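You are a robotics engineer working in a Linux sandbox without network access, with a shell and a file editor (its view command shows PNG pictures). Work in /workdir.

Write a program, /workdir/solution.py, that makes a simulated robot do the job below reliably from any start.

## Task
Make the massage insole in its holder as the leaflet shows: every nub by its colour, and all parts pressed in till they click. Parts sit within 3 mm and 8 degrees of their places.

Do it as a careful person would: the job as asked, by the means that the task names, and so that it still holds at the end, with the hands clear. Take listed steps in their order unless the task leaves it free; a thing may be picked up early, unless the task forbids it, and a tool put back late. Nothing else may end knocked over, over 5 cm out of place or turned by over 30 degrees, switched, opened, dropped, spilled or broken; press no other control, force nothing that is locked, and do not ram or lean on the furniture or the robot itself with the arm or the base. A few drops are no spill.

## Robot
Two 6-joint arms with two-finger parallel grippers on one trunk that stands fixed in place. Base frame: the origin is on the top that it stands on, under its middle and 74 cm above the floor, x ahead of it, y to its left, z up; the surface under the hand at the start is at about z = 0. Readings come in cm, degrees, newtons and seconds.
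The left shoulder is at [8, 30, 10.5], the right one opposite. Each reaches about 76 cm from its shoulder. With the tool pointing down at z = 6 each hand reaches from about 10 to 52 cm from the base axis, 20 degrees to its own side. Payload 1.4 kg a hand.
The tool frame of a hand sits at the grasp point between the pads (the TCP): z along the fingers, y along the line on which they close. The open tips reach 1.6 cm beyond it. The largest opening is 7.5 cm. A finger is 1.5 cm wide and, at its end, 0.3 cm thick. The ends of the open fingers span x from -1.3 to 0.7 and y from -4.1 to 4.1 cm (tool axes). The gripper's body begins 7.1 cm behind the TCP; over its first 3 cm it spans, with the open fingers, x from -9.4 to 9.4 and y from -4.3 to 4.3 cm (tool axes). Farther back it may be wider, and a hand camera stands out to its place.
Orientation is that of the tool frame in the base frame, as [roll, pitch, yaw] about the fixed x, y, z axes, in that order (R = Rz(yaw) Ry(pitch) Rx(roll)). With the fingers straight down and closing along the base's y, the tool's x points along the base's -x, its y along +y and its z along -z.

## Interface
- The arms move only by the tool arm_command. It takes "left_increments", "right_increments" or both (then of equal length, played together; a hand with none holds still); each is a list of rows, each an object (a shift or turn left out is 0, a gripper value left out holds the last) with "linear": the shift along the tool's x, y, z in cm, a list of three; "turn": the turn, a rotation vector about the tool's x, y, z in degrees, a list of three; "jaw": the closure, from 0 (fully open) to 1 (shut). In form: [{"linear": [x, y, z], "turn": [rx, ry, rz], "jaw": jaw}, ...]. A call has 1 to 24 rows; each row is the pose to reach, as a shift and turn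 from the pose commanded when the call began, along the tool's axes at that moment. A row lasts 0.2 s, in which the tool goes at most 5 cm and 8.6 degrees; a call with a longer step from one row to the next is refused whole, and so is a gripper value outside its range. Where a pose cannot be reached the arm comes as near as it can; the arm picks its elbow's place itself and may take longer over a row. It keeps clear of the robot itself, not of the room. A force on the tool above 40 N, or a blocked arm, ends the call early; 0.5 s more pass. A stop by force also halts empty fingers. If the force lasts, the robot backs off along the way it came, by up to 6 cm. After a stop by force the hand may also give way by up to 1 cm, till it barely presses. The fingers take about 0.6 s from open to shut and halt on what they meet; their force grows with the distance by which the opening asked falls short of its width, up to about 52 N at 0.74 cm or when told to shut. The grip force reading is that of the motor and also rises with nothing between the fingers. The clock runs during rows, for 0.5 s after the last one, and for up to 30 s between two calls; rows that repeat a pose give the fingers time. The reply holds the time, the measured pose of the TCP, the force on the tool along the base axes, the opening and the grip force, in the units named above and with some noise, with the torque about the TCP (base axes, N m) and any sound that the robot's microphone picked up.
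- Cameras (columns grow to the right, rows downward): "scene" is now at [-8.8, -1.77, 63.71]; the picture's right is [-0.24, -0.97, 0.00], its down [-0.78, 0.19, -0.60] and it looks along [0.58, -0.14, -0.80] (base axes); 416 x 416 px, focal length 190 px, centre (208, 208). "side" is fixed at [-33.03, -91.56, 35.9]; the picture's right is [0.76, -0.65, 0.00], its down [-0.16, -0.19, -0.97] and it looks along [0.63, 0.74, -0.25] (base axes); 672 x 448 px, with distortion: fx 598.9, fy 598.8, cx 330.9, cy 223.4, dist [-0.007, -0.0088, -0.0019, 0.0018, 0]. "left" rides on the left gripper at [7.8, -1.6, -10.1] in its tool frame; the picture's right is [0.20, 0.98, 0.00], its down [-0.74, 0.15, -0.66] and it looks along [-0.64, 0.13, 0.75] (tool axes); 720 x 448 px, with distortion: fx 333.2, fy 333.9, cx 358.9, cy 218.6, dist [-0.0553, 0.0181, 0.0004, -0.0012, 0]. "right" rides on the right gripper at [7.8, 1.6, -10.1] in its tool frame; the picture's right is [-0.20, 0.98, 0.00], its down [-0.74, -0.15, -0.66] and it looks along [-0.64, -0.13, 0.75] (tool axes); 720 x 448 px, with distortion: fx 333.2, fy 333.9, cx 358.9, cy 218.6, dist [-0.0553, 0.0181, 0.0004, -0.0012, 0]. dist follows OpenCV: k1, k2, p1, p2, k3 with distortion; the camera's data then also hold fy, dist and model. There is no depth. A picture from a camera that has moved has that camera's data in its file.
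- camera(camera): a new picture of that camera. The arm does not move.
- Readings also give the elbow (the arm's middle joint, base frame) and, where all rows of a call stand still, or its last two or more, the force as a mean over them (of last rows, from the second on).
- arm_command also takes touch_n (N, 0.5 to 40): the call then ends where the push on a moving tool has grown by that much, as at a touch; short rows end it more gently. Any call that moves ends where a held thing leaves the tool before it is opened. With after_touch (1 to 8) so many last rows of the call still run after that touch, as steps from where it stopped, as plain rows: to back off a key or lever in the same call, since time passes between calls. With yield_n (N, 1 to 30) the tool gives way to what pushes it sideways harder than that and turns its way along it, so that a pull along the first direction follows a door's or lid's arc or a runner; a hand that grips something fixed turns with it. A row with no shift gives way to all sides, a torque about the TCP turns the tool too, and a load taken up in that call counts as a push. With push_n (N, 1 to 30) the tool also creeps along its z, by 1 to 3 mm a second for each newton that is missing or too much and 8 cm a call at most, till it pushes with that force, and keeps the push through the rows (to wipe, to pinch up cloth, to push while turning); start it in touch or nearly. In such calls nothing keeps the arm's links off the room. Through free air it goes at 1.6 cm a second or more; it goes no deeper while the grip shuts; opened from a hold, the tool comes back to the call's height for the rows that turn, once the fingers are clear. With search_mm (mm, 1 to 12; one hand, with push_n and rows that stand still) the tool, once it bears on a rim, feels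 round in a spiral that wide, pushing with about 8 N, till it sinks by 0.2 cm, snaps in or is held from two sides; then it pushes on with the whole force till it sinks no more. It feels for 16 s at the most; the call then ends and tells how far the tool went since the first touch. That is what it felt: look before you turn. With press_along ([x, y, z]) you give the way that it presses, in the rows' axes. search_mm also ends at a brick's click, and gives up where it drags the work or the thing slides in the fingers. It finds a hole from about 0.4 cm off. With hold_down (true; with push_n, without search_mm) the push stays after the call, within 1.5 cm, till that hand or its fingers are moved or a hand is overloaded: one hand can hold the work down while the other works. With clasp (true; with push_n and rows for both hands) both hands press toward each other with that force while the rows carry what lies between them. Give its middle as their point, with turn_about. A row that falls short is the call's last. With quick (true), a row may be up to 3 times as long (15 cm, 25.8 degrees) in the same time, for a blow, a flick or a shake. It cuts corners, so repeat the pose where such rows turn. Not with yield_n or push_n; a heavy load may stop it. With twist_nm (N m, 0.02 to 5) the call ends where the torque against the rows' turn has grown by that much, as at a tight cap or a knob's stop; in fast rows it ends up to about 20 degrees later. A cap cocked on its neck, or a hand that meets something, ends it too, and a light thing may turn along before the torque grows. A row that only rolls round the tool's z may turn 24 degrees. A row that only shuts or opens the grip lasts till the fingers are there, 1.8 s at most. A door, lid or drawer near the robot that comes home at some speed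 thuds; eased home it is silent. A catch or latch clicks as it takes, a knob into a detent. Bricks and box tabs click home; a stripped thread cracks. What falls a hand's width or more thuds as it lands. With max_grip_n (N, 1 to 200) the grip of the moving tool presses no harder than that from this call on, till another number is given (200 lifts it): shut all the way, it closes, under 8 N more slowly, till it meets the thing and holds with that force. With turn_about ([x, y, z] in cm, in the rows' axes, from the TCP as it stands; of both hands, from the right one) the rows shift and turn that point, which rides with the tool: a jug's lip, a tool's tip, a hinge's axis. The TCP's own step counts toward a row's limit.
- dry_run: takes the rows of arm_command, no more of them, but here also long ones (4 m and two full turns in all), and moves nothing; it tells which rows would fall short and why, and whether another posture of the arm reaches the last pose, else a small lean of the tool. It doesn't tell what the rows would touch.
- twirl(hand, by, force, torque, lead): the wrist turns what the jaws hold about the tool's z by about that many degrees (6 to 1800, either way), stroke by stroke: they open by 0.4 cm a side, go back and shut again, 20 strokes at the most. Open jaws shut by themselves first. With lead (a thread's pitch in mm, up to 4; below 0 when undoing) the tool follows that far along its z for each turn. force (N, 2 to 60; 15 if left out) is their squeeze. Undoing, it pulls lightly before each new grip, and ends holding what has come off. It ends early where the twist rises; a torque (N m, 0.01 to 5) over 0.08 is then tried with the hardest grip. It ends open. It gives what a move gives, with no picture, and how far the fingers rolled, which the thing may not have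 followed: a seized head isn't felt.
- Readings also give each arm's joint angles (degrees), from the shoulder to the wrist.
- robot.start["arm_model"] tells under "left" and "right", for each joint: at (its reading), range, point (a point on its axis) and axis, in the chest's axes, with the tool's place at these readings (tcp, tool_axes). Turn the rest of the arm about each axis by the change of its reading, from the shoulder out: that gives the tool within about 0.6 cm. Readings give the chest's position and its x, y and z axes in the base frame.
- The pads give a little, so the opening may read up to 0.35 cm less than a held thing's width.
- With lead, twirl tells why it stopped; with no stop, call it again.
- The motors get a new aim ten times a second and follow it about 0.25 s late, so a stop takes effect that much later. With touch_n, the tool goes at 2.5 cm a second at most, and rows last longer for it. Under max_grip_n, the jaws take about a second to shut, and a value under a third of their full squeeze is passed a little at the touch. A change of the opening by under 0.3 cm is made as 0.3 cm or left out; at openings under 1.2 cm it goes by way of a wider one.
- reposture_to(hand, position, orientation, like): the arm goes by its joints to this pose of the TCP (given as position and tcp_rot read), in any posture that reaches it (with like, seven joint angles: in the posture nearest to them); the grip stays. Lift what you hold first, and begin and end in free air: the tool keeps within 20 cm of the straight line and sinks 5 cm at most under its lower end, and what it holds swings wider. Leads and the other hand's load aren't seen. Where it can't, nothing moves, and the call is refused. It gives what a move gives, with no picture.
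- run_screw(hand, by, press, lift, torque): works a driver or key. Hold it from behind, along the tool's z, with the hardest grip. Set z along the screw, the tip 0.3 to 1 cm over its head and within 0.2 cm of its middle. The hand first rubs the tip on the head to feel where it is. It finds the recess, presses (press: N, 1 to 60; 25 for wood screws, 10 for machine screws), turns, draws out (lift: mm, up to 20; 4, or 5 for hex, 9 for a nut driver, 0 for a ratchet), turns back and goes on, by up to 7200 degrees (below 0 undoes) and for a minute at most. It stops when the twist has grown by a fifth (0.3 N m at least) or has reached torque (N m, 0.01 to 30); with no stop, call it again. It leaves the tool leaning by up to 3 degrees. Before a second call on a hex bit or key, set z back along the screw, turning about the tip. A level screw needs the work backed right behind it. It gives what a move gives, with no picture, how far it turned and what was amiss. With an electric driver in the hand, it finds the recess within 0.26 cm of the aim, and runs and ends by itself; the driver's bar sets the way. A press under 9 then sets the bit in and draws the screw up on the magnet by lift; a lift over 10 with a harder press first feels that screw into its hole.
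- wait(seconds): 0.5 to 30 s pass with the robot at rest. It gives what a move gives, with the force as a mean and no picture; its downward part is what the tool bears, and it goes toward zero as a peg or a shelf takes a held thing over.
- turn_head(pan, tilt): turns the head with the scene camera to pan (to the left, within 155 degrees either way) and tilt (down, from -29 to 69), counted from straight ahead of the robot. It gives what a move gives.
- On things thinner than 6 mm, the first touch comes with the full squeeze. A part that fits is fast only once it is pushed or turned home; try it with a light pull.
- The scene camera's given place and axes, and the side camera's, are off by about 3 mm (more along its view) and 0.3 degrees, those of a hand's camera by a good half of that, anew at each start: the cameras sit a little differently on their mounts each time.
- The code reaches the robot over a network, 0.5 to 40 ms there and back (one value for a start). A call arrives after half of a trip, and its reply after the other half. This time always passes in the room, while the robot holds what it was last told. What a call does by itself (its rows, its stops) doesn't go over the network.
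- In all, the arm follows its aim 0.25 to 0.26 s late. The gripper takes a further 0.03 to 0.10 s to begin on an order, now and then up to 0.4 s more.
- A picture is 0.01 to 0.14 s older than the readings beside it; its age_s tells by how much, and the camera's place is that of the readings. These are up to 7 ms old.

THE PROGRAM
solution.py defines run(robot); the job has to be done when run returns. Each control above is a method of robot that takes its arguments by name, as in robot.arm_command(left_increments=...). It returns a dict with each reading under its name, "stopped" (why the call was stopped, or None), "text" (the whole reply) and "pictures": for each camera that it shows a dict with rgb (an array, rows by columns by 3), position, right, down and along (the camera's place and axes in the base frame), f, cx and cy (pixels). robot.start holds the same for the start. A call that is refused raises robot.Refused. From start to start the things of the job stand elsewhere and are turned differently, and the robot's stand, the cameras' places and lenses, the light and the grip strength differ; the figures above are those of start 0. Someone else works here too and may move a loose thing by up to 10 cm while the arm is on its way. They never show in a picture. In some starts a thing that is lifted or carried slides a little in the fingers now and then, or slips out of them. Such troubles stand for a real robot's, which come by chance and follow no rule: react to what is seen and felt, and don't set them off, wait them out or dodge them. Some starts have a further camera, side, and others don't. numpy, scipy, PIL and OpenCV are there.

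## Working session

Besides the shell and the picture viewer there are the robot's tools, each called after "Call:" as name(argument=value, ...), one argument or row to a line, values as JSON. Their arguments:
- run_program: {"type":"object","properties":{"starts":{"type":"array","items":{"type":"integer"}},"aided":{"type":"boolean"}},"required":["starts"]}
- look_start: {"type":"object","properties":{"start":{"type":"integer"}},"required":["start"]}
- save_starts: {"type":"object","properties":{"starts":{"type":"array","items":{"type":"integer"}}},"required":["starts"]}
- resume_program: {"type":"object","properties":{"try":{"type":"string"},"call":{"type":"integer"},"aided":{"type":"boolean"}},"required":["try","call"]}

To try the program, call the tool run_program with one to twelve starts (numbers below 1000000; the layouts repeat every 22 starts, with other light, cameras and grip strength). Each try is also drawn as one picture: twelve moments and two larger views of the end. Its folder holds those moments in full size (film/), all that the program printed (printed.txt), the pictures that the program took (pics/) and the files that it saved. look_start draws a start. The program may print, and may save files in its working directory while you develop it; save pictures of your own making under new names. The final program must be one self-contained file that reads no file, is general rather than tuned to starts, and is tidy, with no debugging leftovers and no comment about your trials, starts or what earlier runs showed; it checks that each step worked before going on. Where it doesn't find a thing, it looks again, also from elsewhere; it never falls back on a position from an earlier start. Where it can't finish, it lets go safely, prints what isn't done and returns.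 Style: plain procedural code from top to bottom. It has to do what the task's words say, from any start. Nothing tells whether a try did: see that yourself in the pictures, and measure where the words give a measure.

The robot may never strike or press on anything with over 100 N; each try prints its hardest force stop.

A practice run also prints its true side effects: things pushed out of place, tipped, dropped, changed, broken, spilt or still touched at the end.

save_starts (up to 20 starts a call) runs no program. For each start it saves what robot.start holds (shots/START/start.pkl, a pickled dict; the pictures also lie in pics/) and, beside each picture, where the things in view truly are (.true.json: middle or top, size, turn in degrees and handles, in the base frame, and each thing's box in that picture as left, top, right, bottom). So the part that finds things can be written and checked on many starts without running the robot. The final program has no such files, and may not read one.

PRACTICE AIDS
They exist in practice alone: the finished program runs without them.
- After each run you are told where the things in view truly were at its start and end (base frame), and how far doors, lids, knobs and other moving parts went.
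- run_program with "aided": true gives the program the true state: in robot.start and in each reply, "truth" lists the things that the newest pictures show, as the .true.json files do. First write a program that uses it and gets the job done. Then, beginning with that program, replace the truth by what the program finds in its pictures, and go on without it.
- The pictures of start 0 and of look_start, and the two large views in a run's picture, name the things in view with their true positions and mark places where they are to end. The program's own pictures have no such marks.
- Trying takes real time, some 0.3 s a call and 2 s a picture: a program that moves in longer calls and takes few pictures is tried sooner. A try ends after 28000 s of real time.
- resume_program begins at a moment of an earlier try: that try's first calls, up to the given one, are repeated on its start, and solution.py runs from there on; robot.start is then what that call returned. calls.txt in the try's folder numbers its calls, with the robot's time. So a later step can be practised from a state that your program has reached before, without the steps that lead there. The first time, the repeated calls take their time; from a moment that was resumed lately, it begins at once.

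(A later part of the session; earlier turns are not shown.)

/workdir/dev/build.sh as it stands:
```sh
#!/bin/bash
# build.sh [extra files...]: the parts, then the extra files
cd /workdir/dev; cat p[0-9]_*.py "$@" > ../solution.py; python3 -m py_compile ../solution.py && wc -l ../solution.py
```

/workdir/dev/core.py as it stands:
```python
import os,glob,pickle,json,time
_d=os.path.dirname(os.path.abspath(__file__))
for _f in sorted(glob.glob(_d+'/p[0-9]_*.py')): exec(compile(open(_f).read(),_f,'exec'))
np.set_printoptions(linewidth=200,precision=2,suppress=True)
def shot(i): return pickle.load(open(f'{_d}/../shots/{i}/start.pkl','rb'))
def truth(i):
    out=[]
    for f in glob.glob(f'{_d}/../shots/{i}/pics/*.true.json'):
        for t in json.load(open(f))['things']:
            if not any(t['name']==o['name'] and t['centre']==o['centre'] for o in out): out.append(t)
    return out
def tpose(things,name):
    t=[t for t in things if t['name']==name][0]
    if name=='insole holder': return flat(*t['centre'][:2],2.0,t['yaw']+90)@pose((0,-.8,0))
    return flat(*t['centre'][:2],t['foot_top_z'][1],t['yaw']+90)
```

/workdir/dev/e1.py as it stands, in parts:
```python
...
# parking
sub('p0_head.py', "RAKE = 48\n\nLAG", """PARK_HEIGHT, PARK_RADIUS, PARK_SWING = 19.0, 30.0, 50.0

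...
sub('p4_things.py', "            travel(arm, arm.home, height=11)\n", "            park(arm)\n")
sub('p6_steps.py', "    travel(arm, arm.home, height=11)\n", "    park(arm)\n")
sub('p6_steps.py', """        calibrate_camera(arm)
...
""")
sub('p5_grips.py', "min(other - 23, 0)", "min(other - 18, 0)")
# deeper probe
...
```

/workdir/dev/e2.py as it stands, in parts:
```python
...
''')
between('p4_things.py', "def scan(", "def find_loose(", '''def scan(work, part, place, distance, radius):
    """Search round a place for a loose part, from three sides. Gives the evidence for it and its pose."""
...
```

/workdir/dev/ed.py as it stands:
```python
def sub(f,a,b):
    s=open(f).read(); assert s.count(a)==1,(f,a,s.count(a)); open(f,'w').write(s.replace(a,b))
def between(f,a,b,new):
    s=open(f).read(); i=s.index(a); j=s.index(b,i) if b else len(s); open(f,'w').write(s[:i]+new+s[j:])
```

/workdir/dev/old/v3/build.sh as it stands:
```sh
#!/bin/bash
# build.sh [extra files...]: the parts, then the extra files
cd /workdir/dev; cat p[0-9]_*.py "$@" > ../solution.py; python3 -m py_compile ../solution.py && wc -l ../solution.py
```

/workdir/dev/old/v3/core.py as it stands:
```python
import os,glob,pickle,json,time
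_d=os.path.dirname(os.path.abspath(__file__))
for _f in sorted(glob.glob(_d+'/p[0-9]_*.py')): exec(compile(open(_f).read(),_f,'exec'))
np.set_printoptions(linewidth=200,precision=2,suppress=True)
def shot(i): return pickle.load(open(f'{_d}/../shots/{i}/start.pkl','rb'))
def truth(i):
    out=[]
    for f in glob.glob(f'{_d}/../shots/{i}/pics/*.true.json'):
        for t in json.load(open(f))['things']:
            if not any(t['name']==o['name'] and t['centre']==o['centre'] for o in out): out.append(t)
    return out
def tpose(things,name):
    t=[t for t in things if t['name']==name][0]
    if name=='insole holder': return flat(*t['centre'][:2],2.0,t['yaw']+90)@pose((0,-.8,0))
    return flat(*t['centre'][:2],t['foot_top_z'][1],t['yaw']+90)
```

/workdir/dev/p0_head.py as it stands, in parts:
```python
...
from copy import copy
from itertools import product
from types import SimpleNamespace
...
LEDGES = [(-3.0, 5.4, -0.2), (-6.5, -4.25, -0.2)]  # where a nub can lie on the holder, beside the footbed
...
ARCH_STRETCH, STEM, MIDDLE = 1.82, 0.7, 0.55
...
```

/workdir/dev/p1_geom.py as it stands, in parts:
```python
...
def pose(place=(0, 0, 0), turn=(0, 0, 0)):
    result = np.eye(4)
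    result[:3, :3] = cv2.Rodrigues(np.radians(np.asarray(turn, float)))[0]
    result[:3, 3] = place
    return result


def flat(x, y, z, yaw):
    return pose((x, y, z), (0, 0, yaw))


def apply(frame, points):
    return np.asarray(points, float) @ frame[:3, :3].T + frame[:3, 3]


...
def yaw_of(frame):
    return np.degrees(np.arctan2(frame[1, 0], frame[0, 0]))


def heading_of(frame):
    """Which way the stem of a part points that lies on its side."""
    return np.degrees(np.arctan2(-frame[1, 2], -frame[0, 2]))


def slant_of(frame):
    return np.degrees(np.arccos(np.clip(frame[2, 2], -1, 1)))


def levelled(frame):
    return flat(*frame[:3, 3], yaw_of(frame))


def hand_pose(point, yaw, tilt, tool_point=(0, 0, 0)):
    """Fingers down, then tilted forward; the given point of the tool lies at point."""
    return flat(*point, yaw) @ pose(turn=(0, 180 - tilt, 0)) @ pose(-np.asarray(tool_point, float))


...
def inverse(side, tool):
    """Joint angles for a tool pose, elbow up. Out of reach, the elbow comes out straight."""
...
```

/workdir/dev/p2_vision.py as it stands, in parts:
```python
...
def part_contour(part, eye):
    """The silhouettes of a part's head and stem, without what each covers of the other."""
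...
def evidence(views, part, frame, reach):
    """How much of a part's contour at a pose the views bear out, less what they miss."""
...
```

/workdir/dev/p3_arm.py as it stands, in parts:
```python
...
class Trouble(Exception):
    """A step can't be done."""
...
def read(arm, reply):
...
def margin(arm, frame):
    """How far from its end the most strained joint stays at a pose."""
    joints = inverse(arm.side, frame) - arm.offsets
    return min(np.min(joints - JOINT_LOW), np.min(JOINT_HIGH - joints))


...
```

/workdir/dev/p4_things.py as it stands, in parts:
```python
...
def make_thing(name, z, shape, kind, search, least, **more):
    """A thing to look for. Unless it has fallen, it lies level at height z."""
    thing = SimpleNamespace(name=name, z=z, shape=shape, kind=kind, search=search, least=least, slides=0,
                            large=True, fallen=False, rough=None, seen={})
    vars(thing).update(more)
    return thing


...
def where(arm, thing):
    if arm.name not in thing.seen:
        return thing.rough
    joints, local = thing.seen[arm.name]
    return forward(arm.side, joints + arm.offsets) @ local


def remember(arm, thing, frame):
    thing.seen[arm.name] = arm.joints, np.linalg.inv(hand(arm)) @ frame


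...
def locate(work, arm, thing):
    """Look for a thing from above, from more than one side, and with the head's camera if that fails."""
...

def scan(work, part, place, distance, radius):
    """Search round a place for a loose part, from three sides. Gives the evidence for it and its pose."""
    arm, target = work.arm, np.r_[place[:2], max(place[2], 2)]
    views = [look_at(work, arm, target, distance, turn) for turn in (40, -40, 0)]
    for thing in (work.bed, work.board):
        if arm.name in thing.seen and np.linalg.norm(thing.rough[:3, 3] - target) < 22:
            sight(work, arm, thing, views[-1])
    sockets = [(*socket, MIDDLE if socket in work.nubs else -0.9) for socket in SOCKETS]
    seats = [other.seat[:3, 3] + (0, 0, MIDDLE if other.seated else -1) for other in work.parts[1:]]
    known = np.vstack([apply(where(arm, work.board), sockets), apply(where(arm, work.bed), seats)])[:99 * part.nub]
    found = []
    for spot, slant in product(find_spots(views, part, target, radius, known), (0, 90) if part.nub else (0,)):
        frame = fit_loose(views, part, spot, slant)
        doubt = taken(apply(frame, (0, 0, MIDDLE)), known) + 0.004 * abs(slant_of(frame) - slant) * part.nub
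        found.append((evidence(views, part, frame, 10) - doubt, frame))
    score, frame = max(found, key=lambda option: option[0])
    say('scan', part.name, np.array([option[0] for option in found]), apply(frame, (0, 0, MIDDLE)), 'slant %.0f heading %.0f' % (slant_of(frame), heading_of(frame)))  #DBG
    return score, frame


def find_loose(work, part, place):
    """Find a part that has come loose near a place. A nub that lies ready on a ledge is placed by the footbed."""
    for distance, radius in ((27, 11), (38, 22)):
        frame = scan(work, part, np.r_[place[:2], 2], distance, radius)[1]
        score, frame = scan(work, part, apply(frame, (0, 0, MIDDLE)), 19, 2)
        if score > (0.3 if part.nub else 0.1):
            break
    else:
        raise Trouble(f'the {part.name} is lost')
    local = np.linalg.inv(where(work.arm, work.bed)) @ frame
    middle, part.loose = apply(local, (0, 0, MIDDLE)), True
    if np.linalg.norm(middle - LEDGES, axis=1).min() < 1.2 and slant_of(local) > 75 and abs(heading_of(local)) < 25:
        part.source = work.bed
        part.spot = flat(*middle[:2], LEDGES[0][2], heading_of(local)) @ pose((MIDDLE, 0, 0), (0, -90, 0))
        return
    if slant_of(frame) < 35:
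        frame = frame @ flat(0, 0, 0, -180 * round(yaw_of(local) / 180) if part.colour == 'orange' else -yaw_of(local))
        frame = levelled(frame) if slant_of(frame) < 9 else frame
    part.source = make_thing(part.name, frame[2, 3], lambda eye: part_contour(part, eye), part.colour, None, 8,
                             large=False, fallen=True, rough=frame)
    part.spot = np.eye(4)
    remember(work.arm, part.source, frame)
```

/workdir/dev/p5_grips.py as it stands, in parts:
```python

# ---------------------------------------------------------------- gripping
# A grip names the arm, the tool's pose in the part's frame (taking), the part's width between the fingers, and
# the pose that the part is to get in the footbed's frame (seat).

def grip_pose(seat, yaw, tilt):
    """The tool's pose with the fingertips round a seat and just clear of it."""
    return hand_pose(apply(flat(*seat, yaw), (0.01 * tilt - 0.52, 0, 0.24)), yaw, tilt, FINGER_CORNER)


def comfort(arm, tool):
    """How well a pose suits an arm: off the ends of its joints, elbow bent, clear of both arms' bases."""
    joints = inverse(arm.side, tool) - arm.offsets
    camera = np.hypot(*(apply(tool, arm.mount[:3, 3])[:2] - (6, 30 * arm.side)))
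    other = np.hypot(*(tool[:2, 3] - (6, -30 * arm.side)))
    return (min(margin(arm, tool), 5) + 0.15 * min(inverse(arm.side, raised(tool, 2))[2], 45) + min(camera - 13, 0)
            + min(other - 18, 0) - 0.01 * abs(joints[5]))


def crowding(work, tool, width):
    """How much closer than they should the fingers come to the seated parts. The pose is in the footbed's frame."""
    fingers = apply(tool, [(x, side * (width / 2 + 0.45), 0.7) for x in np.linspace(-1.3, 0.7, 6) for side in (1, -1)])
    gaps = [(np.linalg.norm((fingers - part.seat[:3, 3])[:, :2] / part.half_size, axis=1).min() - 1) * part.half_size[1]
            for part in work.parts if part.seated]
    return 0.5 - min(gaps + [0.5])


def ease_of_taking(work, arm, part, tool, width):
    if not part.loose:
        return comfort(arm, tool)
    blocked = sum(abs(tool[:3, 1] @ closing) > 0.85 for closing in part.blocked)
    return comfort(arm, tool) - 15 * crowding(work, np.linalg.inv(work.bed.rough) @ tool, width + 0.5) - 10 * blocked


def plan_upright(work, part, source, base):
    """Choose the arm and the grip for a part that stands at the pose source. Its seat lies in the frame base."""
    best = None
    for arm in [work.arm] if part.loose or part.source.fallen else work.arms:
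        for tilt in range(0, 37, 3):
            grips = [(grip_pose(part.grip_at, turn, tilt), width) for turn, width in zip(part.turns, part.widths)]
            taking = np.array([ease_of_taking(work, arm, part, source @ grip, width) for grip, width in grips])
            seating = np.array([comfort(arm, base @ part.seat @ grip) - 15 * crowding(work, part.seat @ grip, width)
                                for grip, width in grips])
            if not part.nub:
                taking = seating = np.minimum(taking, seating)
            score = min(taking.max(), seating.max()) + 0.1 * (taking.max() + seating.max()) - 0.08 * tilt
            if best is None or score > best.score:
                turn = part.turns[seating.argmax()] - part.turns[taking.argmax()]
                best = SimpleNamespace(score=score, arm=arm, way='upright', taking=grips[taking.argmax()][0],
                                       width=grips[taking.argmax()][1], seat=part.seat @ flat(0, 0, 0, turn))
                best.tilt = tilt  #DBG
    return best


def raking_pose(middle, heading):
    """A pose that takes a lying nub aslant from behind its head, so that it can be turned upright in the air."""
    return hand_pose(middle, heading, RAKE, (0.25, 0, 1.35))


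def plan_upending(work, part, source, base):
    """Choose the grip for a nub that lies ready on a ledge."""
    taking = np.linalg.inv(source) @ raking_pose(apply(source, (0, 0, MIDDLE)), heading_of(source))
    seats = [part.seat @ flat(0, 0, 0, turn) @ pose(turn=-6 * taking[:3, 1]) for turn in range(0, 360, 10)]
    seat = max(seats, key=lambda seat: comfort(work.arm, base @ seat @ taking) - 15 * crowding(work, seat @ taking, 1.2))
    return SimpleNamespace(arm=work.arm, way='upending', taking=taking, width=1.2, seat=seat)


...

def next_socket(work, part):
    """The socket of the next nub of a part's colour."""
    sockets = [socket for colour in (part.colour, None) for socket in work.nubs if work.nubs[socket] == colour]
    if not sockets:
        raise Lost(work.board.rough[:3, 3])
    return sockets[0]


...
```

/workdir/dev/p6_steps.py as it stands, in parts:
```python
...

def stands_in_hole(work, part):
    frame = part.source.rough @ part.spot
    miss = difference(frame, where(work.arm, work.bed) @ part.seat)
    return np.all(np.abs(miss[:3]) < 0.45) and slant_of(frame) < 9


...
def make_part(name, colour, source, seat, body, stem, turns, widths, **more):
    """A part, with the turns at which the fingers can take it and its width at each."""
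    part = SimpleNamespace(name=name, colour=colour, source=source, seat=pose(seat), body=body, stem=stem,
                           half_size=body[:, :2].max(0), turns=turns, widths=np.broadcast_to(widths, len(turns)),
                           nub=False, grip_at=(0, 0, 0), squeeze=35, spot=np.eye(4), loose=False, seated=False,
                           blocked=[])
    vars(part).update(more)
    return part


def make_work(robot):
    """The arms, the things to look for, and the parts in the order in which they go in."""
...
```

```bash
cd /workdir/dev; cat > e3.py <<'E'
from ed import *
sub('p4_things.py', """    seats = [other.seat[:3, 3] + (0, 0, MIDDLE if other.seated else -1) for other in work.parts[1:]]
    known = np.vstack([apply(where(arm, work.board), sockets), apply(where(arm, work.bed), seats)])[:99 * part.nub]
""", """    seats = [apply(other.seat, (0, 0, MIDDLE)) for other in work.parts
             if other.seated or part.nub and other.colour == 'green']
    known = np.vstack([apply(where(arm, work.board), sockets), apply(where(arm, work.bed), seats)])
""")
s=open('p4_things.py').read(); i=s.index("\n\ndef find_loose("); open('p4_things.py','w').write(s[:i])
between('p5_grips.py', "def plan_upright(", "def raking_pose(", '''def plan_upright(work, arm, part, source, base):
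    """Choose an arm's grip for a part that stands at the pose source. Its seat lies in the frame base."""
    options = []
    for tilt in range(0, 37, 3):
        grips = [(grip_pose(part.grip_at, turn, tilt), width) for turn, width in zip(part.turns, part.widths)]
        taking = np.array([ease_of_taking(work, arm, part, source @ grip, width) for grip, width in grips])
        seating = np.array([comfort(arm, base @ part.seat @ grip) - 15 * crowding(work, part.seat @ grip, width)
                            for grip, width in grips])
        if not part.nub:
            taking = seating = np.minimum(taking, seating)
        score = min(taking.max(), seating.max()) + 0.1 * (taking.max() + seating.max()) - 0.08 * tilt
        turn = part.turns[seating.argmax()] - part.turns[taking.argmax()]
        options.append(Grip('upright', arm, *grips[taking.argmax()], part.seat @ flat(0, 0, 0, turn), score))
    return best_of(options)


''')
between('p5_grips.py', "def plan_upending(", "def next_socket(", '''def plan_upending(work, arm, part, source, base):
    """Choose the grip for a nub that lies ready on a ledge."""
    taking = np.linalg.inv(source) @ raking_pose(apply(source, (0, 0, MIDDLE)), heading_of(source))
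    options = []
    for turn in range(0, 360, 10):
        seat = part.seat @ flat(0, 0, 0, turn) @ pose(turn=-6 * taking[:3, 1])
        score = comfort(arm, base @ seat @ taking) - 15 * crowding(work, seat @ taking, 1.2)
        options.append(Grip('upending', arm, taking, 1.2, seat, score))
    return best_of(options)


def plan_shifting(work, arm, part, source, base):
    """Choose the grip that brings a lying nub to a ledge, with its stem as near toward the toes as can be."""
    ledge = max(LEDGES, key=lambda ledge: comfort(arm, base @ raking_pose(ledge, 0)))
    options = []
    for turn, width, middle in ((0, 1.2, MIDDLE), (180, 1.2, MIDDLE), (90, 1.9, 0.25), (-90, 1.9, 0.25)):
        for tilt, heading in product((0, 10, 20), range(-105, 106, 15)):
            taking = hand_pose(apply(source, (0, 0, middle)), heading_of(source) + turn, tilt, (0.1, 0, 1.15))
            setting = hand_pose(ledge, heading + turn, tilt, (0.1, 0, 1.15))
            score = (min(ease_of_taking(work, arm, part, taking, width), comfort(arm, base @ setting))
                     - 0.05 * (tilt + abs(heading)) - 6 * width)
            taking = np.linalg.inv(source) @ taking
            options.append(Grip('shifting', arm, taking, width, setting @ np.linalg.inv(taking), score))
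    return best_of(options)


def plan(work, part, source, base):
    """Choose the arm and the grip for a part, by the way it stands or lies."""
    if slant_of(source) < 35:
        planner = plan_upright
    elif part.nub:
        planner = plan_upending if part.source is work.bed else plan_shifting
    else:
        raise Trouble(f'the {part.name} has turned over')
    arms = [work.arm] if part.loose or part.source.fallen else work.arms
    grip = best_of([planner(work, arm, part, source, base) for arm in arms])
    say('plan', part.name, grip.way, grip.arm.name, 'score %.1f' % grip.score, 'tilt %.0f' % (180 - slant_of(source @ grip.taking)), 'joints', inverse(grip.arm.side, source @ grip.taking), inverse(grip.arm.side, base @ grip.seat @ grip.taking))  #DBG
    if min(margin(grip.arm, frame @ grip.taking) for frame in (source, base @ grip.seat)) < -3:
        raise Trouble(f'no arm reaches both the {part.name} and its place')
    return grip


''')
between('p5_grips.py', "# ---------------------------------------------------------------- gripping", "def grip_pose(", '''# ---------------------------------------------------------------- gripping

@dataclass
class Grip:
    way: str  # 'upright', or for a nub that lies on its side 'shifting' and then 'upending'
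    arm: SimpleNamespace
    taking: np.ndarray  # the tool's pose in the part's frame, as planned
    width: float  # of the part, between the fingers
    seat: np.ndarray  # the pose that the part is to get, in the frame of the footbed or the holder
    score: float
    grasped: np.ndarray = None  # the part's pose in the tool's frame when the fingers shut
    held: np.ndarray = None  # the same, as last seen


def best_of(options):
    return max(options, key=lambda option: option.score)


''')
sub('p0_head.py', "from itertools", "from dataclasses import dataclass\nfrom itertools")
sub('p6_steps.py', "def stands_in_hole(", '''def find_loose(work, part, place):
    """Find a part that has come loose near a place, and look at it closely with an arm that can take it to its seat."""
    bed, sure, found, part.loose = work.bed, 0.38 if part.nub else 0.15, [], True
    for centre, distance, radius in ((place, 27, 11), (place, 38, 22), (bed.rough[:3, 3], 38, 22),
                                     (part.origin.rough[:3, 3], 38, 22)):
        found.append(scan(work, part, np.r_[centre[:2], 2], distance, radius))
        if found[-1].score > sure:
            break
    middle = apply(best_of(found).pose, (0, 0, MIDDLE))
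    grips = [plan_upright(work, arm, part, flat(*middle, yaw_of(bed.rough)), bed.rough) for arm in work.arms]
    arm = max(grips, key=lambda grip: min(grip.score, 9) + (grip.arm is work.arm)).arm
    if arm is not work.arm:
        locate(work, arm, bed)
    found = scan(work, part, middle, 19, 2)
    if found.score < 0.65 * sure:
        raise Trouble(f'the {part.name} is lost')
    return found.pose


def note_loose(work, part, frame):
    """Make a loose part's pose the place to take it from. A nub that lies ready on a ledge goes by the footbed."""
    local = np.linalg.inv(where(work.arm, work.bed)) @ frame
    middle = apply(local, (0, 0, MIDDLE))
    if np.linalg.norm(middle - LEDGES, axis=1).min() < 1.2 and slant_of(local) > 75 and abs(heading_of(local)) < 25:
        part.source = work.bed
        part.spot = flat(*middle[:2], LEDGES[0][2], heading_of(local)) @ pose((MIDDLE, 0, 0), (0, -90, 0))
        return
    if slant_of(frame) < 35:
        frame = frame @ flat(0, 0, 0, -180 * round(yaw_of(local) / 180) if part.colour == 'orange' else -yaw_of(local))
        frame = levelled(frame) if slant_of(frame) < 9 else frame
    part.source = make_thing(part.name, frame[2, 3], lambda eye: part_contour(part, eye), part.colour, None, 8,
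                             large=False, fallen=True, rough=frame)
    part.spot = np.eye(4)
    remember(work.arm, part.source, frame)


def stands_in_hole(''')
sub('p6_steps.py', "        find_loose(work, part, place)\n", "        note_loose(work, part, find_loose(work, part, place))\n")
sub('p6_steps.py', "colour=colour, source=source, seat", "colour=colour, source=source, origin=source, seat")
between('p4_things.py', "        found.append((evidence", None, '''        found.append(SimpleNamespace(score=evidence(views, part, frame, 10) - doubt, pose=frame))
    say('scan', part.name, np.array([option.score for option in found]), apply(best_of(found).pose, (0, 0, MIDDLE)), 'slant %.0f heading %.0f' % (slant_of(best_of(found).pose), heading_of(best_of(found).pose)))  #DBG
    return best_of(found)
''')
sub('p5_grips.py', '''def best_of(options):
    return max(options, key=lambda option: option.score)


''', '')
sub('p4_things.py', "def scan(", '''def best_of(options):
    return max(options, key=lambda option: option.score)


def scan(''')
E
python3 e3.py; ./build.sh tail.py; cat > z4.py <<'E'
from core import *
def say(*a): print(*a)
import builtins; builtins.say=say
for s in range(22):
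    d=shot(s); w=make_work(SimpleNamespace(start=d)); T=truth(s)
    w.holder.rough=tpose(T,'insole holder'); bed=w.holder.rough@pose((0,0,.8)); src=tpose(T,'moulded footbed'); w.bed.rough=bed
    out=[]
    def P(p,sp,base):
        g=best_of([plan_upright(w,a,p,sp,base) for a in w.arms]); out.append('%s%.0f/%.0f'%(g.arm.name[0],g.score,180-slant_of(g.taking)))
    P(w.parts[0],src,w.holder.rough)
    nubs=[t for t in T if 'nub' in t['name'] and 'board' not in t['name']]
    for p in w.parts[1:]:
        c=[t for t in T if t['name'].split()[0]==p.name.split()[0] and not t.get('u')]
        if not c: out.append('?'); continue
        t=c[0]; t['u']=1
        P(p,flat(*t['centre'][:2],1.8,t['yaw']+90),bed); p.seated=True
    print(s,*out)
E
python3 z4.py
```

```text
1413 ../solution.py
0 r13/0 r14/0 l12/21 l11/30 r14/0 r14/0 r14/0 r14/0 r14/0 r14/0 r14/0 r14/0 r14/0
1 l14/0 r14/0 l14/0 l14/0 r13/0 r12/15 l12/24 r13/0 r12/21 r14/6 r13/18 r13/0 l12/24
2 l14/0 r14/3 l14/0 l14/0 r13/0 r12/18 l12/27 l13/12 r12/24 r13/9 r12/18 r13/15 l12/21
3 l14/0 r14/0 l14/0 l14/0 r14/0 r13/0 r13/18 r14/6 r13/18 r14/0 r13/0 r14/6 r13/0
4 l14/0 r14/0 l14/0 l14/0 r13/9 r12/18 l12/21 l13/9 r12/24 r13/9 r13/18 r13/0 l12/21
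5 l14/0 r13/0 l14/0 l14/0 r12/18 r12/24 l12/21 l13/6 r12/30 r13/15 r12/24 r12/21 l12/21
6 r13/0 r14/0 l11/21 l11/30 r14/0 r14/0 r14/0 r14/0 r14/0 r14/0 r14/0 r14/0 r14/0
7 r13/0 r14/0 l11/21 l11/30 r14/0 r14/0 r14/0 r14/0 r14/0 r14/0 r14/0 r14/0 r14/0
8 l14/0 r14/3 l14/0 l14/0 r13/0 r12/18 l12/18 l14/6 r12/24 ? r12/21 r13/0 l13/18
9 l14/0 r14/0 l14/0 l14/0 r13/0 r12/18 l13/18 l13/6 r12/21 r14/6 r13/18 r13/12 l12/21
10 r13/0 r14/0 l11/18 l11/30 r14/0 r14/0 r14/0 r14/0 r14/0 r14/0 r14/0 r14/0 r14/0
11 l14/0 r14/3 l14/0 l14/0 r13/0 r12/18 l13/18 l13/12 r12/24 r13/0 r13/18 r13/12 r12/18
12 l14/0 r14/0 l14/0 l14/0 r14/3 r13/0 r13/18 l13/0 r13/18 r14/0 r13/12 r14/6 r13/0
13 l14/0 r14/3 l14/0 l14/0 r13/6 r13/0 l12/21 r13/0 r12/18 r14/3 r13/15 r13/6 r12/0
14 r13/0 r14/0 l11/21 l11/30 r14/0 r14/0 r14/0 r14/0 r14/0 r14/0 r14/0 r14/0 r14/0
15 r13/0 r14/0 l12/21 l11/27 r14/0 r14/0 r14/0 r14/0 r14/0 r14/0 r14/0 r14/0 r14/0
16 l14/0 r14/0 l14/0 l14/0 r13/0 r12/18 l12/27 r13/15 r12/24 r13/9 r12/21 r13/0 r12/21
17 r13/0 r14/0 l11/21 l11/30 r14/0 r14/0 r14/0 r14/0 r14/0 r14/0 r14/0 r14/0 r14/0
18 l14/0 r14/0 l14/0 l14/0 r13/0 r13/0 l13/15 l14/3 r12/21 r14/0 r13/18 r13/9 l13/18
19 r13/0 r14/0 l11/24 l11/33 r14/0 r14/0 r14/0 r14/0 r14/0 r14/0 r14/0 r14/0 r14/0
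20 r13/0 r14/0 l12/18 l11/30 r14/0 r14/0 r14/0 r14/0 r14/0 r14/0 r14/0 r14/0 r14/0
21 r13/0 r14/0 l12/21 l11/27 r14/0 r14/0 r14/0 r14/0 r14/0 r14/0 r14/0 r14/0 r14/0
```

```bash
cd /workdir/dev; cat > z4.py <<'E'
from core import *
import itertools
for s in range(22):
    d=shot(s); w=make_work(SimpleNamespace(start=d)); T=truth(s)
    w.holder.rough=tpose(T,'insole holder'); bed=w.holder.rough@pose((0,0,.8)); w.bed.rough=bed
    if bed[1,3]<0: continue
    nubs=[t for t in T if 'nub' in t['name'] and 'board' not in t['name']]
    yaw=nubs[0]['yaw']+90; R=flat(0,0,0,-yaw)
    nubs.sort(key=lambda t:(round((apply(R,t['centre'])-apply(R,nubs[0]['centre']))[1]/6) if False else 0))
    ref=nubs[0]['centre']
    nubs=sorted(nubs,key=lambda t:tuple(np.round((apply(R,t['centre'])-apply(R,ref))[1::-1]/6)))
    if len(nubs)<10: continue
    out=[]; w.parts[2].seated=w.parts[3].seated=True
    for p in w.parts[1:]:
        if not p.nub: continue
        c=[t for t in nubs if t['name'].split()[0]==p.colour]
        row=[]
        for t in c:
            g=best_of([plan_upright(w,a,p,flat(*t['centre'][:2],1.8,yaw),bed) for a in w.arms]); row.append('%s%.1f/%-2.0f'%(g.arm.name[0],g.score,180-slant_of(g.taking)))
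        k=[q for q in w.parts if q.colour==p.colour].index(p) if False else sum(q.seated for q in w.parts if q.colour==p.colour)
        row[k]=row[k].upper()+'*'; p.seated=True
        out.append(' '.join(row))
    print(s,' | '.join(out[:4]));print('  ',' | '.join(out[4:]))
E
python3 z4.py
```

```text
1 R12.4/0 * r12.5/0  r12.5/0  r12.5/0  | r13.3/0  R13.3/0 * r13.3/0  r13.3/0  | r12.2/15 r12.6/18 L12.6/18* r12.6/18 | r11.5/21 r12.1/24 l12.6/18 L12.1/24*
   R13.1/0 * r13.1/0  r13.1/0  | r12.1/21 R12.3/21* l13.1/0  | r13.5/6  r13.5/6  R13.5/6 * | R12.3/15* r12.6/18 r12.6/18 | r13.1/0  R13.1/0 * r13.1/0  | l12.1/24 r12.6/18 R12.6/18*
2 R12.5/0 * r12.5/0  r12.5/0  r12.5/0  | r13.1/0  R13.1/0 * r13.1/0  r13.1/0  | r12.2/18 r12.4/21 L12.6/18* r12.4/21 | r11.4/27 r11.9/27 l12.6/18 L11.9/27*
   R12.8/15* r12.8/15 l13.1/12 | r12.1/24 R12.1/24* l13.1/12 | r13.3/9  r13.3/9  R13.3/9 * | L12.4/21* r12.4/18 r12.4/18 | r12.9/0  R12.9/15* r12.9/15 | l12.4/21 r12.4/21 R12.4/21*
3 R12.5/0 * r12.5/0  l12.8/0  r12.5/0  | r13.7/0  R13.7/0 * r13.7/0  r13.7/0  | r12.9/0  r13.1/12 R13.1/12* r13.1/12 | r12.1/18 r12.6/18 l13.0/0  R12.6/18*
   R13.5/6 * r13.5/6  r13.5/6  | r12.4/15 R12.6/18* l13.3/0  | r14.1/0  r14.1/0  R14.1/0 * | R13.0/0 * r13.1/0  r13.1/0  | r13.5/0  R13.6/6 * r13.6/6  | r12.9/0  r13.0/0  R13.0/0 *
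4 R12.5/0 * r12.6/0  r12.6/0  r12.6/0  | r13.1/0  R13.2/9 * r13.2/9  r13.2/9  | r12.1/18 r12.4/18 L12.8/15* r12.5/18 | r11.4/24 r11.9/27 l12.8/15 L12.4/21*
   R12.8/0 * r12.8/15 l13.3/9  | r11.9/24 R12.1/24* l13.3/9  | r13.3/9  r13.3/9  R13.3/9 * | L12.4/21* r12.6/18 r12.6/18 | r12.9/0  R12.9/0 * r12.9/0  | l12.3/21 r12.4/21 R12.4/21*
5 R12.5/0 * r12.5/0  l12.9/0  r12.5/0  | r12.2/15 R12.4/18* l13.0/12 r12.4/18 | r11.5/24 r11.9/24 L13.0/12* l12.4/21 | r11.0/30 l11.7/30 l13.0/12 L12.4/21*
   R12.1/21* r12.4/21 l13.5/6  | r11.3/30 R11.7/30* l13.5/6  | r12.7/15 r12.9/15 L13.5/6 * | L12.4/21* l12.1/24 r12.1/24 | l12.3/21 R12.4/21* r12.4/21 | l12.4/21 l12.1/24 R11.9/27*
9 R12.5/0 * r12.5/0  l12.9/0  r12.5/0  | r13.2/0  R13.3/0 * r13.3/0  r13.3/0  | r12.2/18 r12.6/18 L13.1/12* r12.6/18 | r11.6/24 r12.1/24 l13.1/12 L12.7/18*
   R13.0/12* r13.1/12 l13.4/6  | r12.1/21 R12.2/21* l13.4/6  | r13.6/6  r13.5/6  R13.6/6 * | L12.4/21* r12.6/18 r12.6/18 | r13.0/0  R13.1/12* r13.1/12 | l12.4/21 r12.3/21 R12.4/21*
11 R12.4/0 * r12.5/0  l12.8/0  r12.5/0  | r13.2/0  R13.2/0 * r13.2/0  r13.2/0  | r12.0/18 r12.6/18 L12.9/0 * l12.6/18 | r11.5/24 r12.1/24 l12.9/0  L12.6/18*
   R12.9/0 * r12.9/0  l13.1/12 | r11.9/24 R12.1/24* l13.1/12 | r13.4/0  r13.4/0  R13.4/0 * | R12.1/18* r12.4/18 r12.6/18 | r12.9/0  R13.0/12* r13.1/12 | r12.1/18 r12.2/18 R12.4/21*
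12 R12.3/0 * r12.4/0  l12.9/0  l12.4/18 | r13.6/0  R13.7/3 * r13.7/3  r13.8/3  | r13.0/0  r13.1/12 L13.1/12* r13.1/12 | r12.1/18 r12.6/18 l13.1/12 R12.6/18*
   R13.4/9 * r13.3/6  l13.4/0  | r12.5/18 R12.6/18* l13.4/0  | r14.1/0  r14.1/0  R14.1/0 * | R13.0/0 * r13.1/12 r13.1/12 | r13.5/0  R13.6/6 * r13.6/6  | r13.1/0  r13.1/12 R13.1/12*
13 R12.3/0 * r12.3/0  l12.6/15 r12.3/0  | r13.4/0  R13.4/6 * r13.4/6  r13.4/6  | r13.0/0  r13.0/0  R13.0/0 * r13.0/0  | r11.9/18 r12.4/21 l12.7/15 L12.4/21*
   R13.2/9 * r13.2/9  r13.1/0  | r12.4/18 R12.4/18* l12.9/0  | r13.8/3  r13.8/3  R13.7/0 * | R12.4/15* r12.8/15 r12.8/15 | r13.3/0  R13.4/6 * r13.4/6  | r12.5/0  r12.8/15 R12.9/15*
16 R12.4/0 * r12.4/0  r12.4/0  r12.4/0  | r13.0/0  R13.0/0 * r13.0/0  r13.0/0  | r12.2/18 r12.4/18 R12.4/18* r12.4/18 | r11.6/24 r11.9/27 l12.4/21 L11.9/27*
   R12.9/15* r12.9/15 r12.8/15 | r12.1/24 R12.1/24* l12.8/15 | r13.3/9  r13.3/9  R13.3/9 * | R12.1/18* r12.4/21 r12.4/21 | r12.9/0  R12.9/0 * r12.9/0  | r12.0/21 r12.4/21 R12.4/21*
18 R12.4/0 * r12.4/0  l12.9/0  l12.6/15 | r13.3/0  R13.3/0 * r13.3/0  r13.3/0  | r12.6/0  r12.8/15 L13.3/9 * r12.8/15 | r11.8/21 r12.1/21 l13.3/9  L12.7/15*
   R13.0/0 * r13.1/12 l13.7/3  | r12.1/21 R12.4/21* l13.7/3  | r13.5/0  r13.6/6  L13.7/3 * | L12.6/18* r12.6/15 r12.6/18 | r13.2/0  R13.3/9 * r13.3/9  | l12.6/18 r12.5/18 R12.6/18*
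```

```bash
cd /workdir/dev; python3 - <<'E'
from ed import *
sub('p5_grips.py', "+ min(other - 18, 0)", "+ 0.1 * min(other - 25, 0)")
E
./build.sh tail.py
```

```text
1413 ../solution.py
```

Call:
run_program(
  starts=[39,41,30,8,27,7],
)

```text
start 39: the program ran to its end; ended at 471 s after 319 calls; force stops 0; side effects: none; picture: runs/024_start39/film.png
truly, at the start (base frame, cm): insole holder middle [31.8, -19.9, 1.5], turned -93.0 degrees; moulded footbed middle [31.6, 6.5, 2.1], turned -89.0 degrees; heel cushion middle [24.5, 19.2, 1.9], turned -89.0 degrees; arch support middle [36.5, 19.3, 2.1], turned -89.0 degrees; black massage nub middle [26.0, -35.5, 2.1], turned -87.0 degrees; yellow massage nub middle [38.0, -35.0, 2.1], turned -87.0 degrees; blue massage nub middle [20.0, -35.8, 2.1], turned -87.0 degrees; black massage nub middle [32.3, -41.3, 2.1], turned -87.0 degrees; yellow massage nub middle [26.3, -41.5, 2.1], turned -87.0 degrees; yellow massage nub middle [20.3, -41.8, 2.1], turned -87.0 degrees; blue massage nub middle [32.6, -47.3, 2.1], turned -87.0 degrees; blue massage nub middle [26.6, -47.5, 2.1], turned -87.0 degrees; black massage nub middle [20.6, -47.8, 2.1], turned -87.0 degrees; black massage nub middle [32.0, -35.3, 2.1], turned -87.0 degrees; footbed board middle [31.5, 12.3, 0.9], turned -89.0 degrees; work t-shirt middle [30.2, 48.2, 4.8], its own corners (two of the hem, then the upper outer ends) [[31.1, 38.8, 0.8], [28.3, 49.2, 0.6], [43.1, 40.1, 1.6], [24.3, 41.3, 0.5]], the middle of its top edge [33.5, 59.2, 0.8], 12% lying open
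truly, at the end (base frame, cm): insole holder middle [31.8, -19.9, 1.5], turned -93.0 degrees; moulded footbed middle [31.8, -20.6, 2.4], turned -93.0 degrees; heel cushion middle [22.0, -19.1, 2.9], turned -88.0 degrees; arch support middle [29.3, -20.3, 3.1], turned -94.0 degrees; black massage nub middle [39.6, -20.9, 3.1], turned -32.0 degrees; yellow massage nub middle [42.1, -22.4, 3.0], turned -64.0 degrees; blue massage nub middle [35.8, -23.9, 3.1], turned 11.0 degrees; black massage nub middle [33.6, -20.9, 3.1], turned -48.0 degrees; yellow massage nub middle [39.0, -23.8, 3.1], turned -48.0 degrees; yellow massage nub middle [36.3, -18.0, 3.1], turned 27.0 degrees; blue massage nub middle [39.5, -17.8, 3.1], turned -33.0 degrees; blue massage nub middle [36.6, -21.0, 3.1], turned -33.0 degrees; black massage nub middle [25.5, -19.5, 3.1], turned -3.0 degrees; black massage nub middle [42.5, -19.3, 3.1], turned -63.0 degrees; work t-shirt middle [30.2, 48.2, 4.8], its own corners (two of the hem, then the upper outer ends) [[31.1, 38.8, 0.8], [28.3, 49.2, 0.6], [43.1, 40.1, 1.6], [24.3, 41.3, 0.5]], the middle of its top edge [33.5, 59.2, 0.8], 12% lying open; laundry tub middle [32.5, 49.0, 4.3], turned 0.0 degrees

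start 41: the program ran to its end; ended at 423 s after 303 calls; force stops 0; side effects: none; picture: runs/024_start41/film.png
truly, at the start (base frame, cm): insole holder middle [31.2, -20.5, 1.5], turned -88.0 degrees; moulded footbed middle [31.5, 6.3, 2.1], turned -86.0 degrees; heel cushion middle [23.7, 18.7, 1.9], turned -86.0 degrees; arch support middle [35.7, 19.4, 2.1], turned -86.0 degrees; black massage nub middle [26.4, -35.5, 2.1], turned -85.0 degrees; yellow massage nub middle [38.4, -34.6, 2.1], turned -85.0 degrees; blue massage nub middle [20.4, -36.0, 2.1], turned -85.0 degrees; black massage nub middle [32.9, -41.1, 2.1], turned -85.0 degrees; yellow massage nub middle [26.9, -41.5, 2.1], turned -85.0 degrees; yellow massage nub middle [20.9, -42.0, 2.1], turned -85.0 degrees; blue massage nub middle [33.3, -47.0, 2.1], turned -85.0 degrees; blue massage nub middle [27.4, -47.5, 2.1], turned -85.0 degrees; black massage nub middle [21.4, -48.0, 2.1], turned -85.0 degrees; black massage nub middle [32.4, -35.1, 2.1], turned -85.0 degrees; work t-shirt middle [30.2, 48.2, 4.8], its own corners (two of the hem, then the upper outer ends) [[31.1, 38.8, 0.8], [28.3, 49.2, 0.6], [43.1, 40.1, 1.6], [24.3, 41.3, 0.5]], the middle of its top edge [33.5, 59.2, 0.8], 12% lying open; footbed board middle [31.1, 12.1, 0.9], turned -86.0 degrees
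truly, at the end (base frame, cm): insole holder middle [31.2, -20.5, 1.5], turned -88.0 degrees; moulded footbed middle [31.2, -21.3, 2.4], turned -88.0 degrees; heel cushion middle [21.3, -20.6, 2.9], turned -85.0 degrees; arch support middle [28.7, -21.2, 3.1], turned -91.0 degrees; black massage nub middle [39.0, -20.9, 3.1], turned -44.0 degrees; yellow massage nub middle [41.7, -22.2, 3.1], turned -58.0 degrees; blue massage nub middle [35.4, -24.2, 3.1], turned 17.0 degrees; black massage nub middle [33.0, -21.4, 3.1], turned -44.0 degrees; yellow massage nub middle [38.6, -23.9, 3.1], turned -57.0 degrees; yellow massage nub middle [35.4, -18.3, 3.1], turned 2.0 degrees; blue massage nub middle [38.6, -17.9, 3.1], turned -28.0 degrees; blue massage nub middle [36.0, -21.3, 3.1], turned -28.0 degrees; black massage nub middle [24.8, -20.7, 3.1], turned -12.0 degrees; black massage nub middle [41.8, -19.1, 3.1], turned -59.0 degrees; work t-shirt middle [30.2, 48.2, 4.8], its own corners (two of the hem, then the upper outer ends) [[31.1, 38.8, 0.8], [28.3, 49.2, 0.6], [43.1, 40.1, 1.6], [24.3, 41.3, 0.5]], the middle of its top edge [33.5, 59.2, 0.8], 12% lying open; laundry tub middle [32.5, 49.0, 4.3], turned 0.0 degrees

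start 30: the program ran to its end; ended at 579 s after 373 calls; force stops 0; side effects: none; picture: runs/024_start30/film.png
truly, at the start (base frame, cm): insole holder middle [32.8, 8.7, 1.5], turned -94.0 degrees; moulded footbed middle [31.6, 27.0, 2.1], turned -88.0 degrees; heel cushion middle [24.0, 39.6, 1.9], turned -88.0 degrees; arch support middle [36.0, 40.0, 2.1], turned -88.0 degrees; black massage nub middle [27.7, -13.1, 2.1], turned -92.0 degrees; yellow massage nub middle [39.7, -13.5, 2.1], turned -92.0 degrees; blue massage nub middle [21.7, -12.9, 2.1], turned -92.0 degrees; black massage nub middle [33.5, -19.3, 2.1], turned -92.0 degrees; yellow massage nub middle [27.5, -19.1, 2.1], turned -92.0 degrees; yellow massage nub middle [21.5, -18.9, 2.1], turned -92.0 degrees; blue massage nub middle [33.3, -25.3, 2.1], turned -92.0 degrees; blue massage nub middle [27.3, -25.1, 2.1], turned -92.0 degrees; black massage nub middle [21.3, -24.9, 2.1], turned -92.0 degrees; black massage nub middle [33.7, -13.3, 2.1], turned -92.0 degrees; footbed board middle [31.3, 32.8, 0.9], turned -88.0 degrees; nub board middle [30.5, -20.7, 0.9], turned -92.0 degrees
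truly, at the end (base frame, cm): insole holder middle [32.8, 8.7, 1.5], turned -94.0 degrees; moulded footbed middle [32.7, 7.8, 2.4], turned -94.0 degrees; heel cushion middle [22.9, 9.5, 2.9], turned -95.0 degrees; arch support middle [30.3, 8.1, 3.1], turned -94.0 degrees; black massage nub middle [40.5, 7.4, 3.1], turned -64.0 degrees; yellow massage nub middle [43.0, 5.9, 3.1], turned -79.0 degrees; blue massage nub middle [36.6, 4.5, 3.1], turned -64.0 degrees; black massage nub middle [34.5, 7.5, 3.1], turned -169.0 degrees; yellow massage nub middle [39.8, 4.5, 3.1], turned -78.0 degrees; yellow massage nub middle [37.2, 10.4, 3.1], turned -34.0 degrees; blue massage nub middle [40.4, 10.4, 3.1], turned -48.0 degrees; blue massage nub middle [37.5, 7.4, 3.1], turned -33.0 degrees; black massage nub middle [26.4, 9.0, 3.1], turned 41.0 degrees; black massage nub middle [43.4, 8.9, 3.1], turned -64.0 degrees; work t-shirt middle [30.2, 68.2, 4.8], its own corners (two of the hem, then the upper outer ends) [[31.1, 58.8, 0.8], [28.3, 69.2, 0.6], [43.1, 60.1, 1.6], [24.3, 61.3, 0.5]], the middle of its top edge [33.5, 79.2, 0.8], 12% lying open; laundry tub middle [32.5, 69.0, 4.3], turned 0.0 degrees

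start 8: the program ran to its end; ended at 1176 s after 713 calls; force stops 0; side effects: none; picture: runs/024_start8/film.png
truly, at the start (base frame, cm): insole holder middle [32.8, 8.7, 1.5], turned -94.0 degrees; moulded footbed middle [31.6, 27.0, 2.1], turned -88.0 degrees; heel cushion middle [24.0, 39.6, 1.9], turned -88.0 degrees; arch support middle [36.0, 40.0, 2.1], turned -88.0 degrees; black massage nub middle [27.7, -13.1, 2.1], turned -92.0 degrees; yellow massage nub middle [39.7, -13.5, 2.1], turned -92.0 degrees; blue massage nub middle [21.7, -12.9, 2.1], turned -92.0 degrees; black massage nub middle [33.5, -19.3, 2.1], turned -92.0 degrees; yellow massage nub middle [27.5, -19.1, 2.1], turned -92.0 degrees; yellow massage nub middle [21.5, -18.9, 2.1], turned -92.0 degrees; blue massage nub middle [27.3, -25.1, 2.1], turned -92.0 degrees; black massage nub middle [21.3, -24.9, 2.1], turned -92.0 degrees; black massage nub middle [33.7, -13.3, 2.1], turned -92.0 degrees; footbed board middle [31.3, 32.8, 0.9], turned -88.0 degrees; nub board middle [30.5, -20.7, 0.9], turned -92.0 degrees; massage insole leaflet middle [59.5, 4.4, 13.3], turned -90.0 degrees
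truly, at the end (base frame, cm): insole holder middle [32.8, 8.7, 1.5], turned -94.0 degrees; moulded footbed middle [32.8, 7.8, 2.4], turned -94.0 degrees; heel cushion middle [23.0, 9.4, 2.9], turned -93.0 degrees; arch support middle [30.4, 8.0, 3.1], turned -94.0 degrees; black massage nub middle [40.6, 7.4, 3.1], turned -143.0 degrees; yellow massage nub middle [43.1, 5.9, 3.1], turned -160.0 degrees; blue massage nub middle [36.7, 4.4, 3.1], turned 163.0 degrees; black massage nub middle [26.5, 8.9, 3.1], turned -63.0 degrees; yellow massage nub middle [39.9, 4.4, 3.1], turned -79.0 degrees; yellow massage nub middle [37.3, 10.3, 3.1], turned -35.0 degrees; blue massage nub middle [37.6, 7.3, 3.1], turned -33.0 degrees; black massage nub middle [34.6, 7.5, 3.1], turned -130.0 degrees; black massage nub middle [43.5, 8.9, 3.1], turned 110.0 degrees; work t-shirt middle [30.2, 68.2, 4.8], its own corners (two of the hem, then the upper outer ends) [[31.1, 58.8, 0.8], [28.3, 69.2, 0.6], [43.1, 60.1, 1.6], [24.3, 61.3, 0.5]], the middle of its top edge [33.5, 79.2, 0.8], 12% lying open; laundry tub middle [32.5, 69.0, 4.3], turned 0.0 degrees; footbed board middle [31.3, 32.8, 0.9], turned -88.0 degrees

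start 27: the program ran to its end; ended at 536 s after 366 calls; force stops 0; side effects: none; picture: runs/024_start27/film.png
truly, at the start (base frame, cm): insole holder middle [32.2, 11.7, 1.5], turned -85.0 degrees; moulded footbed middle [31.1, 27.7, 2.1], turned -90.0 degrees; heel cushion middle [24.0, 40.5, 1.9], turned -90.0 degrees; arch support middle [36.0, 40.5, 2.1], turned -90.0 degrees; black massage nub middle [28.2, -13.2, 2.1], turned -92.0 degrees; yellow massage nub middle [40.2, -13.7, 2.1], turned -92.0 degrees; blue massage nub middle [22.2, -13.0, 2.1], turned -92.0 degrees; black massage nub middle [34.0, -19.5, 2.1], turned -92.0 degrees; yellow massage nub middle [28.0, -19.2, 2.1], turned -92.0 degrees; yellow massage nub middle [22.0, -19.0, 2.1], turned -92.0 degrees; blue massage nub middle [33.7, -25.5, 2.1], turned -92.0 degrees; blue massage nub middle [27.7, -25.2, 2.1], turned -92.0 degrees; black massage nub middle [21.7, -25.0, 2.1], turned -92.0 degrees; black massage nub middle [34.2, -13.5, 2.1], turned -92.0 degrees; footbed board middle [31.0, 33.5, 0.9], turned -90.0 degrees; nub board middle [30.9, -20.8, 0.9], turned -92.0 degrees
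truly, at the end (base frame, cm): insole holder middle [32.2, 11.7, 1.5], turned -85.0 degrees; moulded footbed middle [32.3, 10.9, 2.4], turned -86.0 degrees; heel cushion middle [22.4, 11.2, 2.9], turned -85.0 degrees; arch support middle [29.8, 10.8, 3.1], turned -85.0 degrees; black massage nub middle [40.1, 11.5, 3.1], turned -56.0 degrees; yellow massage nub middle [42.8, 10.3, 3.1], turned -70.0 degrees; blue massage nub middle [36.6, 8.1, 3.1], turned -56.0 degrees; black massage nub middle [25.9, 11.2, 3.1], turned -56.0 degrees; yellow massage nub middle [39.8, 8.5, 3.1], turned -55.0 degrees; yellow massage nub middle [36.4, 14.0, 3.1], turned -41.0 degrees; blue massage nub middle [39.6, 14.5, 3.1], turned -55.0 degrees; blue massage nub middle [37.1, 11.0, 3.1], turned -27.0 degrees; black massage nub middle [34.1, 10.8, 3.1], turned 19.0 degrees; black massage nub middle [42.8, 13.4, 3.1], turned -56.0 degrees; work t-shirt middle [30.2, 68.2, 4.8], its own corners (two of the hem, then the upper outer ends) [[31.1, 58.8, 0.8], [28.3, 69.2, 0.6], [43.1, 60.1, 1.6], [24.3, 61.3, 0.5]], the middle of its top edge [33.5, 79.2, 0.8], 12% lying open; laundry tub middle [32.5, 69.0, 4.3], turned 0.0 degrees

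start 7: the program ran to its end; ended at 436 s after 305 calls; force stops 0; side effects: none; picture: runs/024_start7/film.png
truly, at the start (base frame, cm): insole holder middle [32.8, -18.7, 1.5], turned -87.0 degrees; moulded footbed middle [29.9, 6.7, 2.1], turned -94.0 degrees; heel cushion middle [23.8, 20.0, 1.9], turned -94.0 degrees; arch support middle [35.8, 19.2, 2.1], turned -94.0 degrees; black massage nub middle [25.0, -35.8, 2.1], turned -84.0 degrees; yellow massage nub middle [36.9, -34.6, 2.1], turned -84.0 degrees; blue massage nub middle [19.0, -36.4, 2.1], turned -84.0 degrees; black massage nub middle [31.6, -41.2, 2.1], turned -84.0 degrees; yellow massage nub middle [25.6, -41.8, 2.1], turned -84.0 degrees; yellow massage nub middle [19.6, -42.4, 2.1], turned -84.0 degrees; blue massage nub middle [32.2, -47.1, 2.1], turned -84.0 degrees; blue massage nub middle [26.2, -47.7, 2.1], turned -84.0 degrees; black massage nub middle [20.2, -48.3, 2.1], turned -84.0 degrees; black massage nub middle [31.0, -35.2, 2.1], turned -84.0 degrees; nub board middle [28.7, -42.9, 0.9], turned -84.0 degrees; work t-shirt middle [30.2, 48.2, 4.8], its own corners (two of the hem, then the upper outer ends) [[31.1, 38.8, 0.8], [28.3, 49.2, 0.6], [43.1, 40.1, 1.6], [24.3, 41.3, 0.5]], the middle of its top edge [33.5, 59.2, 0.8], 12% lying open
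truly, at the end (base frame, cm): insole holder middle [32.8, -18.7, 1.5], turned -87.0 degrees; moulded footbed middle [32.9, -19.5, 2.4], turned -87.0 degrees; heel cushion middle [23.0, -19.0, 2.9], turned -94.0 degrees; arch support middle [30.4, -19.5, 3.1], turned -88.0 degrees; black massage nub middle [40.7, -19.0, 3.1], turned -58.0 degrees; yellow massage nub middle [43.4, -20.2, 3.1], turned -57.0 degrees; blue massage nub middle [37.2, -22.4, 3.1], turned 0.0 degrees; black massage nub middle [34.8, -19.6, 3.1], turned -43.0 degrees; yellow massage nub middle [40.4, -22.0, 3.1], turned -44.0 degrees; yellow massage nub middle [37.1, -16.5, 3.1], turned -13.0 degrees; blue massage nub middle [40.3, -16.0, 3.1], turned -44.0 degrees; blue massage nub middle [37.8, -19.4, 3.1], turned -28.0 degrees; black massage nub middle [26.5, -19.1, 3.0], turned -11.0 degrees; black massage nub middle [43.4, -17.2, 3.1], turned -58.0 degrees; work t-shirt middle [30.2, 48.2, 4.8], its own corners (two of the hem, then the upper outer ends) [[31.1, 38.8, 0.8], [28.3, 49.2, 0.6], [43.1, 40.1, 1.6], [24.3, 41.3, 0.5]], the middle of its top edge [33.5, 59.2, 0.8], 12% lying open; laundry tub middle [32.5, 49.0, 4.3], turned 0.0 degrees
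```

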